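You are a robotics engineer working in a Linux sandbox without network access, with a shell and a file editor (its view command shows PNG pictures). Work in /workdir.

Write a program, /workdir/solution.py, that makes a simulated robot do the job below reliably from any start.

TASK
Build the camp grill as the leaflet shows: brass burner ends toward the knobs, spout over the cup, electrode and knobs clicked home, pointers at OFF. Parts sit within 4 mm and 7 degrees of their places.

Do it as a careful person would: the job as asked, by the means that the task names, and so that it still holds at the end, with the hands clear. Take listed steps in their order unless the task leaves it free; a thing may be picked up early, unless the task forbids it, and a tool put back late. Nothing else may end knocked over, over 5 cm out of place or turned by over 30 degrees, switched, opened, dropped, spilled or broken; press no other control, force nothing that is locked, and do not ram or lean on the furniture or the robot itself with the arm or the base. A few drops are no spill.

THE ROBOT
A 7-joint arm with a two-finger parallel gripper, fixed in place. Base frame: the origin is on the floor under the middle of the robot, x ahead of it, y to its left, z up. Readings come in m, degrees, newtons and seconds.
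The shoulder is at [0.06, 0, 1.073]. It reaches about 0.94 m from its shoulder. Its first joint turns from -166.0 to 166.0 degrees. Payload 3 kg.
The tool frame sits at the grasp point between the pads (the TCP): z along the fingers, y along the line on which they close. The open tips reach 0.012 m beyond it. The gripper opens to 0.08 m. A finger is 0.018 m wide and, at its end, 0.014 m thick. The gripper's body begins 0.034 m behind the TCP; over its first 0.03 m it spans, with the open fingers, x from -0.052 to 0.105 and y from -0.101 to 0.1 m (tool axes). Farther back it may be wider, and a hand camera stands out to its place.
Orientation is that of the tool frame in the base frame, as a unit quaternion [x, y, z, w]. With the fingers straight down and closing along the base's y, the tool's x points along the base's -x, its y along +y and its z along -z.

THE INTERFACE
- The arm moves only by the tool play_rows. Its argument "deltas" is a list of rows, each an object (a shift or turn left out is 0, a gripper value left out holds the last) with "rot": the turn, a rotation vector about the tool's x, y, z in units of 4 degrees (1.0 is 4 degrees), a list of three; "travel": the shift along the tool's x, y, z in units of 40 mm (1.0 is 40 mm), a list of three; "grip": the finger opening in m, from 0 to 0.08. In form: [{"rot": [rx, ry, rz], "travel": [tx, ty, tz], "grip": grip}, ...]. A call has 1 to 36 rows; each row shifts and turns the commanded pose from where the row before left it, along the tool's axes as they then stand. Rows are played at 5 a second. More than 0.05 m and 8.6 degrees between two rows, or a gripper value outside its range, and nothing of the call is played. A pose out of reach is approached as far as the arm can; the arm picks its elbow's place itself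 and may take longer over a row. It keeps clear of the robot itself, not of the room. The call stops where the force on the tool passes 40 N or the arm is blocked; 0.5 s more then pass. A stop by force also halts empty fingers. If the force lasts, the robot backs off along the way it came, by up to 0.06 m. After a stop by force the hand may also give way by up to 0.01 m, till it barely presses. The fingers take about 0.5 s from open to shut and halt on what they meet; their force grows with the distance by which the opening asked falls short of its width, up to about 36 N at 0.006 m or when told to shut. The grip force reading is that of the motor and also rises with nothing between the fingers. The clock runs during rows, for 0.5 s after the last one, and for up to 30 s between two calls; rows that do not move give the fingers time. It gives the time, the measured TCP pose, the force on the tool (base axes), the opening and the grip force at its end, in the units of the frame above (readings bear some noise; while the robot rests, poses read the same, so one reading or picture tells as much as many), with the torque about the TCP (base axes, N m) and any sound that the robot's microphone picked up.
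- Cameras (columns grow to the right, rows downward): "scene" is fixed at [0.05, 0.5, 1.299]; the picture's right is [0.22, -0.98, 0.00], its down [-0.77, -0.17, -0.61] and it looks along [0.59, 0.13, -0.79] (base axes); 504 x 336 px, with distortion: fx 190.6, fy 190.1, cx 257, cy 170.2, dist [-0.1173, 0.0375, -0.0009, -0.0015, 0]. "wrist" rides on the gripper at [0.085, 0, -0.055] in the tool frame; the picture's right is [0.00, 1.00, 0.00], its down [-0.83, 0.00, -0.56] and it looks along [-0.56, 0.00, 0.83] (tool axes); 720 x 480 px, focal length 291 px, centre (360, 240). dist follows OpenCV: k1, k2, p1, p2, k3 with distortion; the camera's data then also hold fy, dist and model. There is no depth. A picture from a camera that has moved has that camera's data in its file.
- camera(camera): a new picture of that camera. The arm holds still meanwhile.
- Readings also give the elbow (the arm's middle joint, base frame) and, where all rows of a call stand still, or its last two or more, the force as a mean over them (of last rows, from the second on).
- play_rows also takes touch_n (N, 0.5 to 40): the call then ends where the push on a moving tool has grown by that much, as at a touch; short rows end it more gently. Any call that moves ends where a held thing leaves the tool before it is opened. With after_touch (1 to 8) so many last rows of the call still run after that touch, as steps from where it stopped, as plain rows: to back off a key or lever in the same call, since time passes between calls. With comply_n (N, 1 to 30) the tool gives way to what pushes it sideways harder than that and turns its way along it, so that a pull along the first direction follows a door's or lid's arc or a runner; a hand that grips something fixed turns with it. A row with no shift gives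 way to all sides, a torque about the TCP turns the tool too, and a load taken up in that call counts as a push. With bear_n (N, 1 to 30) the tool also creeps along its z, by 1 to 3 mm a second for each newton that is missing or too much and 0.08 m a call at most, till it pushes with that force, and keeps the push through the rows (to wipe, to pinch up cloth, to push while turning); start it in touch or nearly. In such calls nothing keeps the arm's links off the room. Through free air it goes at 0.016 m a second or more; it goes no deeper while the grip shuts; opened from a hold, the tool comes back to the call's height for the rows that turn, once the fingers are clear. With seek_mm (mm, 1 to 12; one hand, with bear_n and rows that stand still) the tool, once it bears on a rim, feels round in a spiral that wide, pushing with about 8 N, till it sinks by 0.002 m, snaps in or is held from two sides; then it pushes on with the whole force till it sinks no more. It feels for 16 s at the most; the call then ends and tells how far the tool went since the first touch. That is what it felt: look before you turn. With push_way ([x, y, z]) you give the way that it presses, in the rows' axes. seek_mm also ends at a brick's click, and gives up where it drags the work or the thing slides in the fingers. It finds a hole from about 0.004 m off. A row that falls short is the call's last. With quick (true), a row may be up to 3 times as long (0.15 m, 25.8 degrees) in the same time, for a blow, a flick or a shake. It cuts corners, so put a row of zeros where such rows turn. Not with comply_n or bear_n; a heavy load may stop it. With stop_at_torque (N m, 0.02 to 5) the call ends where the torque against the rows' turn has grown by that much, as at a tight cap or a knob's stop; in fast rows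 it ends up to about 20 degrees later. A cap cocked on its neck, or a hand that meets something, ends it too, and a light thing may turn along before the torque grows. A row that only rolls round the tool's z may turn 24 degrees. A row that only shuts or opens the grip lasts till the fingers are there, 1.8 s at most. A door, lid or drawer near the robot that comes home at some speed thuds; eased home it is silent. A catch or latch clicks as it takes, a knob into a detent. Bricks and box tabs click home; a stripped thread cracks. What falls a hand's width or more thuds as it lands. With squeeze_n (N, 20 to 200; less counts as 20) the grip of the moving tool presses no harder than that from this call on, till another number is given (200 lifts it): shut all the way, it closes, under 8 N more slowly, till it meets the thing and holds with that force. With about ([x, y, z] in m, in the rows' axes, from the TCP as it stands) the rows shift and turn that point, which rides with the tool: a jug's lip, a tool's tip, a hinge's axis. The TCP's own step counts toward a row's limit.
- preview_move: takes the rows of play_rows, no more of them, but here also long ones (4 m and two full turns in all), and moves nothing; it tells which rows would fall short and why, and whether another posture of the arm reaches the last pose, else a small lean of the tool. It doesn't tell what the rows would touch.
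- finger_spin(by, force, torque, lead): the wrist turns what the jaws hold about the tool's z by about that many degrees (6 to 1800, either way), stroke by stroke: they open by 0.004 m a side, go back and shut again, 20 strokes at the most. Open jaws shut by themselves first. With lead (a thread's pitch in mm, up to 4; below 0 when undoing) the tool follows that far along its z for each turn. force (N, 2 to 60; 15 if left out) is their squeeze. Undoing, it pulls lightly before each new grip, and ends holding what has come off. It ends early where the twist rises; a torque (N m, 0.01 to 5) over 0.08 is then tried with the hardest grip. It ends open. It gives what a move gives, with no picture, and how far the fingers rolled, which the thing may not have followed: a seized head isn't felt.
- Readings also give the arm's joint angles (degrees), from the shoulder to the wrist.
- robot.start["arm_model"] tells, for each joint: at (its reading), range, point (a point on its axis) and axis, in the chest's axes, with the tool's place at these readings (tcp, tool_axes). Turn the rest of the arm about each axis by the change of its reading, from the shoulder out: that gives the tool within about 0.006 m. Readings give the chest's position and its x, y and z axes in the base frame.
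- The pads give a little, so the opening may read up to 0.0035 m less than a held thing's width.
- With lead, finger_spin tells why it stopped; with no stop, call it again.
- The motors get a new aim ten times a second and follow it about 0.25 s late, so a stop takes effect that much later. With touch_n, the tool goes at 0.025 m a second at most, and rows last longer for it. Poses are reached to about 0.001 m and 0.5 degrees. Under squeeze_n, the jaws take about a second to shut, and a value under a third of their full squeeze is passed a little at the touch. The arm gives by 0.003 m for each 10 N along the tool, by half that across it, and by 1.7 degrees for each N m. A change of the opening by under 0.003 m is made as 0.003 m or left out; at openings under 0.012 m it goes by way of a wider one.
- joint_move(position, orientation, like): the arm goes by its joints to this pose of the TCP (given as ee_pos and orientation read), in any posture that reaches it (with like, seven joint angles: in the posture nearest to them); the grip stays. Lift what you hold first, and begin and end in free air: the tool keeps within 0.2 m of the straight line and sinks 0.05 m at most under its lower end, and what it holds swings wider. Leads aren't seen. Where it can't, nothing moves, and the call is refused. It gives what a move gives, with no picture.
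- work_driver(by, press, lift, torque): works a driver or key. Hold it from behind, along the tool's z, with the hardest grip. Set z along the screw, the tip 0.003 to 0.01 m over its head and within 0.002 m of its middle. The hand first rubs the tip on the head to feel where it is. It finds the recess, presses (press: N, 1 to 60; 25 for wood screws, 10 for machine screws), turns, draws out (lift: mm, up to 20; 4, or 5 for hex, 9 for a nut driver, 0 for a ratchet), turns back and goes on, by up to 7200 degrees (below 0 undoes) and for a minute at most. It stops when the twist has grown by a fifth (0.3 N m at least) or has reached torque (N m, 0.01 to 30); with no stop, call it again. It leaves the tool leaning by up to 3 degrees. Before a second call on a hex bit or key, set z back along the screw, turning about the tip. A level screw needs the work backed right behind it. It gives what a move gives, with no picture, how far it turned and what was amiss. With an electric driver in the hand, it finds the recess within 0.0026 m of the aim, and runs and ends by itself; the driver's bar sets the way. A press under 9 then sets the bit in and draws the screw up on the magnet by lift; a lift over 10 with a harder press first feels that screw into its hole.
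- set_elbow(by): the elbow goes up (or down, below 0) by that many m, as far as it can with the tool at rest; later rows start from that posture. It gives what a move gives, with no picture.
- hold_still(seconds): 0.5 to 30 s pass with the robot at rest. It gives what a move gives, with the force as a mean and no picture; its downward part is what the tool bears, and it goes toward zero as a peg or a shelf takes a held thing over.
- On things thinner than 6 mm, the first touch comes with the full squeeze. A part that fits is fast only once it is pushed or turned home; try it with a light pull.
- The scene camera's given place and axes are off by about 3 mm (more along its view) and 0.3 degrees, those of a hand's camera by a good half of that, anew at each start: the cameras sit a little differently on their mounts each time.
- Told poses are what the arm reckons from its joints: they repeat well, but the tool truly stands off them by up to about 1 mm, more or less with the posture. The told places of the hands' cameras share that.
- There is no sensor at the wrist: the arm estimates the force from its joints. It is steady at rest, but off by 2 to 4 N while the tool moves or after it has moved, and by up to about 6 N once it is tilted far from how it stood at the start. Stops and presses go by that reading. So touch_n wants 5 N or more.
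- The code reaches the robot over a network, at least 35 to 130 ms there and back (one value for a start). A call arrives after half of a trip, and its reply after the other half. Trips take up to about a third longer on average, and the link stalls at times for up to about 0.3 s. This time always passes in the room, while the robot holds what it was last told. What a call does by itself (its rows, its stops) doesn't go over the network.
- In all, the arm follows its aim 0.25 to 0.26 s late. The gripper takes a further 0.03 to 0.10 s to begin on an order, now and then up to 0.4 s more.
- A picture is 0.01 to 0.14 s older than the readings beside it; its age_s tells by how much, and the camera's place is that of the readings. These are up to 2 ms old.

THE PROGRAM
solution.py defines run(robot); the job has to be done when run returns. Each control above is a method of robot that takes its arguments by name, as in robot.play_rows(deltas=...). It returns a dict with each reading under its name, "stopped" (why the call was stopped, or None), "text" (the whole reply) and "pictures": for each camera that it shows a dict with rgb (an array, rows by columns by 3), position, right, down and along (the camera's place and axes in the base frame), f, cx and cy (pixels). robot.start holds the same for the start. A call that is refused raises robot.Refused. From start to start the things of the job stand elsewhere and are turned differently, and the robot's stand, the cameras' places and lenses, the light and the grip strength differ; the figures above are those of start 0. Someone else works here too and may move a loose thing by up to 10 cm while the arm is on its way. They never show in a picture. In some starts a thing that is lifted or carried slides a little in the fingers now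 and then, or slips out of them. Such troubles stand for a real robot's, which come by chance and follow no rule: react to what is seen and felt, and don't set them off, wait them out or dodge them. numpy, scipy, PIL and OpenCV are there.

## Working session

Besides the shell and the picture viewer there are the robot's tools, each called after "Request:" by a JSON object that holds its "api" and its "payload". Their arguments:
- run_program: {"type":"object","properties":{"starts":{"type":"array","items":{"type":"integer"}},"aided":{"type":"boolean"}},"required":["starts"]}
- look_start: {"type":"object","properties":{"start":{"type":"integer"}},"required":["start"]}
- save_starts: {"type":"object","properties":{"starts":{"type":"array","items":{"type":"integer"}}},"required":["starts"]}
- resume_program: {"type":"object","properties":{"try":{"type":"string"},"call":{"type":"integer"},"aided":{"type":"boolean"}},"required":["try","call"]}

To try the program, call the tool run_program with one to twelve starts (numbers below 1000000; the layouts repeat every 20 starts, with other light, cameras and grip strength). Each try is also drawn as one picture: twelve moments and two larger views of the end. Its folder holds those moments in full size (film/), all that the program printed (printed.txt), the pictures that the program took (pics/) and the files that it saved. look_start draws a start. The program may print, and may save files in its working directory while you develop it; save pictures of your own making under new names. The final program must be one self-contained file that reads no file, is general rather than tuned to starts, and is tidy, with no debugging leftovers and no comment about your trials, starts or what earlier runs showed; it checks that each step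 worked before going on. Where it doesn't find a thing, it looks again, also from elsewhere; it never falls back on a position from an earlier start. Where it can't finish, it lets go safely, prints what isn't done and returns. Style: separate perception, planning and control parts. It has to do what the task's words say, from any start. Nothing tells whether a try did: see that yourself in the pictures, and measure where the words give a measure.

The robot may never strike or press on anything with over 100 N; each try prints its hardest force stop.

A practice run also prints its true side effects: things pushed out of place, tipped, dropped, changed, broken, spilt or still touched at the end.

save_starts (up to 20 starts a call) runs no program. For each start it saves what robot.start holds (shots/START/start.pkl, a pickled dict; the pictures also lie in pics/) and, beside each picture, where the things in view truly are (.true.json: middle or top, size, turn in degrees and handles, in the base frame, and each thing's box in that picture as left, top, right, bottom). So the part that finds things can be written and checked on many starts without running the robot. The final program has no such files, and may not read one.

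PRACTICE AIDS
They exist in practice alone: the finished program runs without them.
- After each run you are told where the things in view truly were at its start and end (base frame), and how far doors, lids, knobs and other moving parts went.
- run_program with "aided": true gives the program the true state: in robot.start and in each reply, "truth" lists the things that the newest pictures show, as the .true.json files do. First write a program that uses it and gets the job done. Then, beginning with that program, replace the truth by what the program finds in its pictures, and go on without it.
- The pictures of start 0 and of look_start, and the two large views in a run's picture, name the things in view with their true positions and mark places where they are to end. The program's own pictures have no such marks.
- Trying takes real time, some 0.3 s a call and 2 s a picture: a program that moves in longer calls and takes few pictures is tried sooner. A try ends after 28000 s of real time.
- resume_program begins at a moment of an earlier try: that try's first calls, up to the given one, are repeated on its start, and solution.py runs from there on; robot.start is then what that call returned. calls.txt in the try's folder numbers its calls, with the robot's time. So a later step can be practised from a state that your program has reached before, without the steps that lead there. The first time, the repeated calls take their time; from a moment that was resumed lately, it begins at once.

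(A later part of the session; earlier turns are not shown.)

```bash
cd /workdir && ls && wc -l src/*.py && ls dev tmp | head -150 && ls runs | tail -30
```

```text
dev
pics
runs
shots
solution.py
src
start0
tmp
    17 src/00_head.py
   214 src/10_geometry.py
   237 src/20_models.py
   168 src/25_kinds.py
    67 src/27_relief.py
   229 src/30_fit.py
   200 src/35_search.py
   228 src/40_world.py
    72 src/50_kinematics.py
   322 src/60_planner.py
    96 src/70_arm.py
   174 src/75_scout.py
   181 src/80_hands.py
   110 src/90_job.py
  2315 total
dev:
base.py
build.py
calls.py
collect.py
data.py
drop.py
drops.py
e1.py
e2.py
e3.py
e4.py
ed.py
lib.py
lm.py
logs.py
mkstate.py
mm.py
mv.py
ov.py
rect.py
slips.py
spy.py
state.py
tools.py
tr.sh
trace.py
x1.py

tmp:
a.png
b.png
ba.py
c.png
c1.py
c2.py
c3.py
c4.py
cal.pkl
cal.py
e1.py
e2.py
f1.py
g1.py
g2.py
g3.py
h1.py
held.pkl
k1.py
kn.pkl
mont.py
mont0.png
mont1.png
mont2.png
o0
o1
o1.txt
o2
o2.txt
p1.py
p2.py
q_col.py
q_guards.py
q_small.py
s1.py
s2.py
src_020
src_022
src_024
t1.py
t10.py
t2.py
t3.py
t4.py
t5.py
t6.py
t7.py
t8.py
t9.py
tab.py
w1.py
020_start1
020_start12
020_start4
021_start0
021_start10
021_start2
021_start4
022_start0
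022_start10
022_start2
022_start9
023_start9
024_start1
024_start3
025_start11
025_start14
025_start3
025_start5
026_start13
026_start16
026_start18
026_start19
027_start0
027_start1
027_start12
027_start15
027_start17
027_start6
027_start7
027_start8
```

```bash
cd /workdir && cat src/00_head.py src/10_geometry.py src/20_models.py
```

```text
"""Builds the camp grill with the wrist camera's help.

Order of work, as on the leaflet: electrode, burners, flame shields, grease cup,
knobs, cooking plate, wind guards.
"""

from contextlib import suppress
from copy import copy
from dataclasses import dataclass, replace
from functools import cached_property
from itertools import product

import cv2
import numpy as np
from scipy.ndimage import minimum_filter
from scipy.spatial import ConvexHull
from scipy.spatial.transform import Rotation
# ----------------------------------------------------------------------------
# Geometry: poses are 4 x 4 matrices, lengths are in mm and angles in degrees
# ----------------------------------------------------------------------------

UP = np.array([0.0, 0.0, 1.0])


def unit(v):
    v = np.asarray(v, float)
    return v / np.maximum(np.linalg.norm(v, axis=-1, keepdims=True), 1e-12)


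def frame(rotation=None, position=(0, 0, 0)):
    pose = np.eye(4)
    if rotation is not None:
        pose[:3, :3] = rotation
    pose[:3, 3] = position
    return pose


def shift(x=0.0, y=0.0, z=0.0):
    return frame(None, (x, y, z))


def turn(x=0.0, y=0.0, z=0.0):
    """The turn by a rotation vector."""
    return frame(cv2.Rodrigues(np.radians([x, y, z]).astype(float))[0])


def planar(x, y, z, yaw):
    return shift(x, y, z) @ turn(z=yaw)


def inverse(pose):
    return frame(pose[:3, :3].T, -pose[:3, :3].T @ pose[:3, 3])


def apply(pose, points):
    return np.asarray(points, float) @ pose[:3, :3].T + pose[:3, 3]


def rotation_vector(pose):
    return np.degrees(Rotation.from_matrix(pose[:3, :3]).as_rotvec())


def from_twist(twist):
    return shift(*twist[:3]) @ turn(*twist[3:])


def to_twist(pose):
    return np.r_[pose[:3, 3], rotation_vector(pose)]


def yaw_of(pose):
    return np.degrees(np.arctan2(pose[1, 0], pose[0, 0]))


def tilt_of(pose):
    return np.degrees(np.arccos(np.clip(pose[2, 2], -1, 1)))


def wrap(angle):
    return (angle + 180.0) % 360.0 - 180.0


def gap(a, b):
    """Distance and angle between two poses."""
    twist = to_twist(inverse(a) @ b)
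    return np.linalg.norm(twist[:3]), np.linalg.norm(twist[3:])


def blend(a, b, share):
    between = a @ turn(*(share * rotation_vector(inverse(a) @ b)))
    between[:3, 3] = a[:3, 3] + share * (b[:3, 3] - a[:3, 3])
    return between


def raised(pose, height):
    return shift(z=height) @ pose


def grid_of(*axes):
    """All combinations of the values, one in each row."""
    return np.stack(np.meshgrid(*axes, indexing="ij"), -1).reshape(-1, len(axes)).astype(float)


def ring_points(centre, axis, radius, count):
    """Points round an axis, with their tangents."""
    first = unit(np.cross(axis, np.eye(3)[np.abs(axis).argmin()]))
    second = np.cross(unit(axis), first)
    angle = (np.arange(count)[:, None] + 0.5) * 2 * np.pi / count
    return (centre + radius * (np.cos(angle) * first + np.sin(angle) * second),
            np.cos(angle) * second - np.sin(angle) * first)


class Shape:
    """A rigid thing: convex solids, the edges that show in pictures, and coloured spots."""

    def __init__(self, spacing):
        self.spacing = spacing
        self.planes, self.corners, self.rods, self.paints = [], [], [], []
        self.points = np.zeros((0, 3))
        self.tangents = np.zeros((0, 3))
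        self.edge_ids = np.zeros(0, int)
        self.fine = np.zeros(0, bool)

    def _add_edge(self, points, tangents, fine=False):
        self.fine = np.r_[self.fine, np.full(len(points), fine)]
        number = self.edge_ids.max(initial=-1) + 1
        self.points = np.vstack([self.points, points])
        self.tangents = np.vstack([self.tangents, np.broadcast_to(tangents, points.shape)])
        self.edge_ids = np.r_[self.edge_ids, np.full(len(points), number)]

    def _between(self, a, b):
        count = max(2, round(np.linalg.norm(b - a) / self.spacing))
        return a + (np.arange(count)[:, None] + 0.7) / (count + 0.4) * (b - a)

    def line(self, *corners, fine=False):
        """A fine edge counts only from close by, once the pose is nearly right."""
        corners = np.array(corners, float)
        for a, b in zip(corners[:-1], corners[1:]):
            self._add_edge(self._between(a, b), unit(b - a), fine)

    def loop(self, *corners):
        self.line(*corners, corners[0])

    def rectangle(self, xs, ys, z):
        self.loop((xs[0], ys[0], z), (xs[1], ys[0], z), (xs[1], ys[1], z), (xs[0], ys[1], z))

    def circle(self, centre, radius, axis=UP, fine=False):
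        self._add_edge(*ring_points(centre, axis, radius, max(8, 2 * round(np.pi * radius / self.spacing))), fine)

    def solid(self, corners):
        corners = np.array(corners, float)
        self.planes.append(np.unique(ConvexHull(corners).equations.round(5), axis=0))
        self.corners.append(corners)

    def block(self, xs, ys, zs):
        self.solid(grid_of(xs, ys, zs))

    def rod(self, a, b, radius, outline=True):
        """A cylinder from a to b; its outline depends on where it is seen from."""
        a, b = np.array(a, float), np.array(b, float)
        self.solid(np.vstack([ring_points(end, b - a, radius, 12)[0] for end in (a, b)]))
        if outline:
            self.rods.append((self._between(a, b), unit(b - a), radius))

    def paint(self, colour, xs, ys, zs):
        self.paints.append((colour, grid_of(xs, ys, zs)))

    def attach(self, other, pose, with_marks):
        """Takes in the solids of another shape, and its edges and colours if asked."""
        self.planes += [planes @ inverse(pose) for planes in other.planes]
        self.corners += [apply(pose, corners) for corners in other.corners]
        if with_marks:
            self._add_edge(apply(pose, other.points), other.tangents @ pose[:3, :3].T, other.fine)
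            self.rods += [(apply(pose, core), pose[:3, :3] @ axis, radius) for core, axis, radius in other.rods]
            self.paints += [(colour, apply(pose, points)) for colour, points in other.paints]

    @cached_property
    def hull(self):
        corners = np.vstack(self.corners)
        return corners[ConvexHull(corners).vertices]

    @cached_property
    def middle(self):
        return (self.hull.min(0) + self.hull.max(0)) / 2

    def edges_from(self, eye):
        """Edge points and their tangents, with the rods' outlines as seen from eye."""
        points, tangents = [self.points], [self.tangents]
        for core, axis, radius in self.rods:
            across = np.cross(axis, eye - core[0])
            share = radius / max(np.linalg.norm(across), 1e-6)
            if share < 0.7:
                for side in (-1, 1):
                    normal = share * np.cross(unit(across), axis) + side * np.sqrt(1 - share ** 2) * unit(across)
                    points.append(core + radius * normal)
                    tangents.append(np.tile(axis, (len(core), 1)))
        return np.vstack(points), np.vstack(tangents)

    def hides(self, eye, points, margin=-0.25):
        """Which points lie behind the solids, grown by margin, as seen from eye."""
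        hidden = np.zeros(len(points), bool)
        rays = (points - eye).astype(np.float32)
        spans = np.maximum(np.linalg.norm(rays, axis=1), 1e-6)
        nearest = np.clip(rays @ (self.middle - eye) / spans ** 2, 0, 1)[:, None] * rays + eye - self.middle
        if not (np.linalg.norm(nearest, axis=1) < np.linalg.norm(self.hull - self.middle, axis=1).max() + 1).any():
            return hidden
        for planes in self.planes:
            room = (margin - planes[:, 3] - planes[:, :3] @ eye).astype(np.float32)[:, None]
            rate = planes[:, :3].astype(np.float32) @ rays.T
            rate[rate == 0] = 1e-9
            share = room / rate
            enter = np.where(rate < 0, share, 0).max(0)
            leave = np.where(rate > 0, share, 1).min(0)
            hidden |= np.maximum(enter, 0) < np.minimum(leave, 1)
        return hidden

    def touches(self, points, margin):
        """Whether any of the points lies in the solids, grown by margin."""
        return any(((planes[:, :3] @ points.T + planes[:, 3:]).max(0) < margin).any() for planes in self.planes)

    def skin(self, spacing):
        """Points that cover the solids' faces, at most about spacing apart."""
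        points = []
        for corners in self.corners:
            for a, b, c in corners[ConvexHull(corners).simplices]:
                counts = [int(np.linalg.norm(end - a) / spacing) + 2 for end in (b, c)]
                shares = grid_of(*(np.linspace(0, 1, count) for count in counts))
                shares[shares.sum(1) > 1] /= shares[shares.sum(1) > 1].sum(1, keepdims=True)
                points.append(a + shares @ [b - a, c - a])
        points = np.vstack(points)
        return points[np.unique(np.round(points / (0.7 * spacing)), axis=0, return_index=True)[1]]
# ----------------------------------------------------------------------------
# Models: each thing has its origin in the middle of its underside
# ----------------------------------------------------------------------------

TABLE_TOP = 740.0
TRAY_FLOOR = 4.0
SIDES = (-1, 1)
POSTS = [(95 * end, 78 * side) for end in SIDES for side in SIDES]
POST_TOP = 82
FINGER_TIP = 12.0
GUARD_SEATS = {130: [planar(127.8 * end, 0, 60, 90) for end in SIDES], 190: [shift(0, 97.8, 60)]}     # by length
GUARD_CLIPS = {130: [(-20, 142), (20, 105)], 190: [(0, 142)]}


def finger_shape(opening, margin=0.0):
    """Both fingers in the tool frame."""
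    shape = Shape(1.5)
    xs, inner = (-9 - margin, 9 + margin), opening / 2
    for side in SIDES:
        shape.block(xs, (side * (inner - margin), side * (inner + 14.3 + margin)), (-6 - margin, FINGER_TIP))
        shape.solid([(x, side * (inner + y), z) for x in xs
                     for y, z in ((8 - margin, -6), (15.5 + margin, -6), (26.5 + margin, -22),
                                  (26.5 + margin, -45), (12 - 3 * margin, -45))])
    return shape


def hand_shape():
    """The gripper's body, the camera and the wrist in the tool frame."""
    shape = Shape(4)
    shape.solid([(x * half, y, z) for x in SIDES for y in (-102, 102) for half, z in ((22, -34), (32, -60), (32, -105))])
    shape.block((-53, -20), (-15, 15), (-100, -43))
    shape.block((64, 106), (-19, 19), (-90, -39))
    shape.block((20, 100), (-19, 19), (-110, -62))
    shape.rod((0, 0, -100), (0, 0, -250), 55)
    return shape


def channel_shape():
    """The guide for one end of a wind guard; the origin is at the guard's lower corner."""
    shape = Shape(1.2)
    shape.block((-11.3, 3.4), (-4.6, 4.6), (-5, 22))
    shape.line((-11, -4.6, 22), (3.4, -4.6, 22), (3.4, 4.6, 22), (-11, 4.6, 22))
    shape.line((-11, -3.05, 22), (0.55, -3.05, 22), (0.55, 3.05, 22), (-11, 3.05, 22), fine=True)
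    return shape


def firebox_shape():
    """x points to the knobs, y away from the cup holder."""
    shape = Shape(4)
    shape.rectangle((-119.9, 119.9), (-89.85, 89.85), 73.9)
    shape.rectangle((-117.1, 117.1), (-87.1, 87.1), 73.9)
    shape.rectangle((-117, 117), (-87, 87), 20.3)
    shape.line((120, -89.85, 59), (190, -89.85, 59), (190, 89.85, 59), (120, 89.85, 59))
    shape.rectangle((-32, 32), (-141.5, -94.5), 44.5)
    shape.block((-120, 120), (-90, 90), (16, 20))
    shape.block((120, 190), (-90, 90), (16, 59))
    shape.block((-32, 32), (-141.5, -94.5), (25, 29))
    shape.paint("dark", (145, 185), (-20, 0, 20), (59,))
    shape.paint("red", (-118.5, 118.5), (-60, -20, 20, 60), (74,))
    shape.paint("red", (-60, -20, 20, 60), (-88.5, 88.5), (74,))
    shape.paint("red", (-70, -50, 50, 70), (-90, 90), (45,))
    shape.paint("red", (-120,), (-30, 0, 30), (45,))
    shape.rod((0, 0, 20), (0, 0, 32), 7.4)
    shape.spacing = 2
    shape.circle((0, 0, 31.8), 7.35)
    shape.circle((0, 0, 31.8), 3.45)
    for x, y in POSTS:
        shape.circle((x, y, 81.8), 8)
        shape.circle((x, y, 81.8), 4.4)
    shape.spacing = 4
    for x, y in POSTS:
        shape.rod((x, y, 20), (x, y, POST_TOP), 8)
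    for side in SIDES:
        shape.block((-120, 120), (87 * side, 90 * side), (20, 74))
        shape.block((117 * side, 120 * side), (-90, 90), (20, 74))
        shape.block((29 * side, 32 * side), (-141.5, -94.5), (29, 44))
        shape.block((-32, 32), (-118 + 21 * side, -118 + 23.5 * side), (29, 44))
        shape.block((161.3, 168.7), (42 * side, 48 * side), (59, 74.5))
        shape.rectangle((161.8, 168.2), (42.5 * side, 47.5 * side), 75)
        for end in SIDES:
            shape.block((101.3 * end, 117 * end), (22.5 * side, 67.5 * side), (20, 52))
            shape.line((101.4 * end, 22.5 * side, 51.8), (101.4 * end, 67.5 * side, 51.8))
            shape.line((116.8 * end, 26 * side, 52), (116.8 * end, 64 * side, 52))
            for y in (45 + 20.5 * end, 45 + 22.5 * end):
                shape.block((104.5 * side, 117 * side), (y - 1, y + 1), (52, 61))
                shape.block((104.5 * side, 117 * side), (-y - 1, -y + 1), (52, 61))
        for x in (-75, 55):
            shape.block((x - 5, x + 5), (32 * side, 58 * side), (20, 28.5))
            for end in SIDES:
                shape.line((x + 4.7 * end, 34 * side, 28.4), (x + 4.7 * end, 56 * side, 28.4))
                shape.block((x - 5, x + 5), (45 * side + 11 * end, 45 * side + 13.5 * end), (28, 39))
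    for length, seats in GUARD_SEATS.items():
        for seat, angle in product(seats, (0, 180)):
            shape.attach(channel_shape(), seat @ turn(z=angle) @ shift(length / 2), True)
    return shape


def tray_shape(width, guard_length, holder=False):
    """y points to the end where the wind guards stand."""
    shape = Shape(5)
    x, y = width / 2, 165
    shape.rectangle((-x, x), (-y, y), 14)
    shape.rectangle((3 - x, x - 3), (3 - y, y - 3), 14)
    shape.rectangle((3 - x, x - 3), (3 - y, y - 3), TRAY_FLOOR)
    shape.block((-x, x), (-y, y), (0, TRAY_FLOOR))
    for side in SIDES:
        shape.block((-x, x), (side * y, side * (y - 3)), (0, 14))
        shape.block((side * x, side * (x - 3)), (-y, y), (0, 14))
    shape.paint("tan", (3 - x, x - 3), (-140, -70, 0, 70, 140), (14,))
    shape.paint("tan", (-90, -30, 30, 90), (3 - y, y - 3), (14,))
    for (x, y), end, side in product(GUARD_CLIPS[guard_length], SIDES, SIDES):
        middle = x + end * (guard_length / 2 - 18)
        shape.block((middle - 6, middle + 6), (y + 2.2 * side, y + 5 * side), (TRAY_FLOOR, 22))
    if holder:
        for x, y, _ in ring_points((19.5, -135, 0), UP, 6.2, 8)[0]:
            shape.block((x - 1.5, x + 1.5), (y - 1.5, y + 1.5), (TRAY_FLOOR, 15))
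    return shape


def leaflet_shape():
    """The sheet leans back along y; two dark drawings lie near its lower edge."""
    shape = Shape(12)
    sheet = shift(0, -96.5, 5.5) @ turn(x=54.3)
    corners = apply(sheet, [(-210, 0, 0), (210, 0, 0), (210, 322, 0), (-210, 322, 0)])
    shape.loop(*corners)
    shape.spacing = 3
    shape.loop(*apply(sheet, [(62, 25, 0), (148, 25, 0), (148, 73, 0), (62, 73, 0)]))
    shape.solid([*corners, (-210, 97, 0), (210, 97, 0)])
    shape.paints.append(("dark", apply(sheet, grid_of((-120, -100, 75, 95, 115), (55,), (0,)))))
    shape.paints.append(("red", apply(sheet, [(-135, 34, 0), (-100, 24, 0), (-85, 20, 0), (-72, 17, 0)])))
    shape.paints.append(("white", apply(sheet, grid_of((-185, -30, 30, 185), (25, 55), (0,)))))
    return shape


def electrode_shape():
    """The thick pin points down."""
    shape = Shape(1.5)
    shape.rod((0, 0, 0), (0, 0, 9.5), 2.4)
    shape.rod((0, 0, 9.5), (0, 0, 36), 6.5)
    shape.rod((0, 0, 36), (0, 0, 44), 1.0)
    shape.circle((0, 0, 0.2), 2.3)
    shape.circle((0, 0, 9.6), 6.3)
    shape.circle((0, 0, 36.3), 6.3)
    shape.paints.append(("white", np.vstack([ring_points((0, 0, z), UP, 6.5, 12)[0] for z in (15, 23, 31)])))
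    shape.paint("white", (-3, 3), (-3, 3), (37,))
    return shape


def burner_shape():
    """The brass end points along x."""
    shape = Shape(4)
    shape.solid([(x + end * inset, side * (10 - inset), z) for x, end in ((-100, 1), (74.8, -1)) for side in SIDES
                 for inset, z in ((0, 0), (0, 13.5), (2, 16))])
    shape.rectangle((-98.8, 74), (-8.8, 8.8), 15.2)
    shape.spacing = 2
    shape.rod((75, 0, 8), (99.7, 0, 8), 7.4)
    shape.circle((99.7, 0, 8), 7.3, (1, 0, 0))
    for x, y in grid_of(61.7 - 7.015 * np.arange(23), (-4, 4)):
        shape.circle((x, y, 16), 1.25, fine=True)
    shape.paint("brass", (81, 87, 93), (-3, 3), (15,))
    shape.paint("steel", (-85, -45, -5, 35, 65), (0,), (16,))
    return shape


def shield_shape():
    shape = Shape(4)
    profile = [(-20, 0), (-20, 10), (0, 19), (20, 10), (20, 0)]
    shape.solid([(x, y, z) for x in (-115.5, 115.5) for y, z in profile])
    for y, z in profile:
        shape.line((-115.5, y, z), (115.5, y, z))
    shape.spacing = 2
    for end in SIDES:
        shape.line(*[(115.5 * end, y, z) for y, z in profile[1:-1]])
    shape.paint("dark", np.linspace(-108, 108, 9), (-13, 13), (13.5,))
    return shape


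def cup_shape():
    shape = Shape(2)
    shape.solid([*grid_of((-25, 25), (-19.6, 19.6), (0, 35.8)), *grid_of((-27.6, 27.6), (-17, 17), (0, 35.8))])
    for side in SIDES:
        for x, y in ((27.7, 19.7), (26.4, 18.4)):
            shape.line((-23, y * side, 35.8), (23, y * side, 35.8))
            shape.line((x * side, -15, 35.8), (x * side, 15, 35.8))
        shape.line((-22, 19.5 * side, 0.5), (22, 19.5 * side, 0.5))
        shape.line((27.5 * side, -14, 0.5), (27.5 * side, 14, 0.5))
    shape.paint("steel", (-18, 0, 18), (-10, 10), (35.8,))
    return shape


def knob_shape():
    """The orange pointer lies along -x."""
    shape = Shape(1.5)
    shape.rod((0, 0, 1.7), (0, 0, 14.3), 16.6)
    shape.rod((0, 0, 0), (0, 0, 18.2), 15.4, outline=False)
    for height, radius in ((0.2, 5.3), (0.2, 15.6), (1.7, 16.65), (13.8, 16.7), (18.1, 15.85)):
        shape.circle((0, 0, height), radius)
    shape.block((-15.2, 15.2), (-5.3, 5.3), (18, 28.1))
    shape.rectangle((-15.3, 15.3), (-5.5, 5.5), 28.2)
    shape.rectangle((-15.2, -1.8), (-2.05, 2.05), 29.4)
    shape.paint("orange", (-13, -9, -5), (0,), (29.4,))
    shape.paint("dark", (3, 8, 13), (0,), (29,))
    shape.paint("dark", (-7, 0, 7), (-11, 11), (0, 18.4))
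    shape.paints.append(("dark", ring_points((0, 0, 8), UP, 16.6, 8)[0]))
    return shape


def plate_shape():
    """The spout points along -y; the origin is level with the ends of the four pins."""
    shape = Shape(4)
    shape.block((-117.7, 117.7), (-87.8, 87.8), (9, 12.7))
    shape.block((-12, 12), (-104, -87), (9, 12.5))
    shape.block((-117.7, 117.7), (84.4, 87.8), (12, 30))
    shape.line((-12, -88, 12.5), (-12, -104, 12.5), (12, -104, 12.5), (12, -88, 12.5))
    for side in SIDES:
        shape.block((114.4 * side, 117.7 * side), (-87.8, 87.8), (12, 30))
        shape.block((12 * side, 117.7 * side), (-87.8, -84.4), (12, 30))
        for x, y, z in ((117.7, 87.8, 30), (114.4, 84.4, 30), (114.4, 84.4, 12.7), (117.7, 87.8, 9)):
            shape.line((0, y, z), (x * side, y, z), (x * side, -y, z), (12 * side, -y, z))
    for x, y in POSTS:
        shape.rod((x, y, 0), (x, y, 9), 3, outline=False)
    shape.paint("dark", (-100, -35, 35, 100), (-70, 0, 70), (13,))
    shape.paint("dark", (-6, 6), (-100, -95), (13,))
    return shape


def guard_shape(length):
    shape = Shape(3)
    half = length / 2
    profile = [(-half, 0), (-half, 52), (16 - half, 68), (half - 16, 68), (half, 52), (half, 0)]
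    shape.solid([(x, y, z) for y in (-1.4, 1.4) for x, z in profile])
    for side in SIDES:
        shape.loop(*[(x, 1.35 * side, z) for x, z in profile])
    shape.spacing = 0.08        # seen edge-on, only the corners tell where it is along its length
    for x, z in profile[1:-1]:
        shape.line((x, -0.8, z), (x, 0.8, z))
    return shape
```

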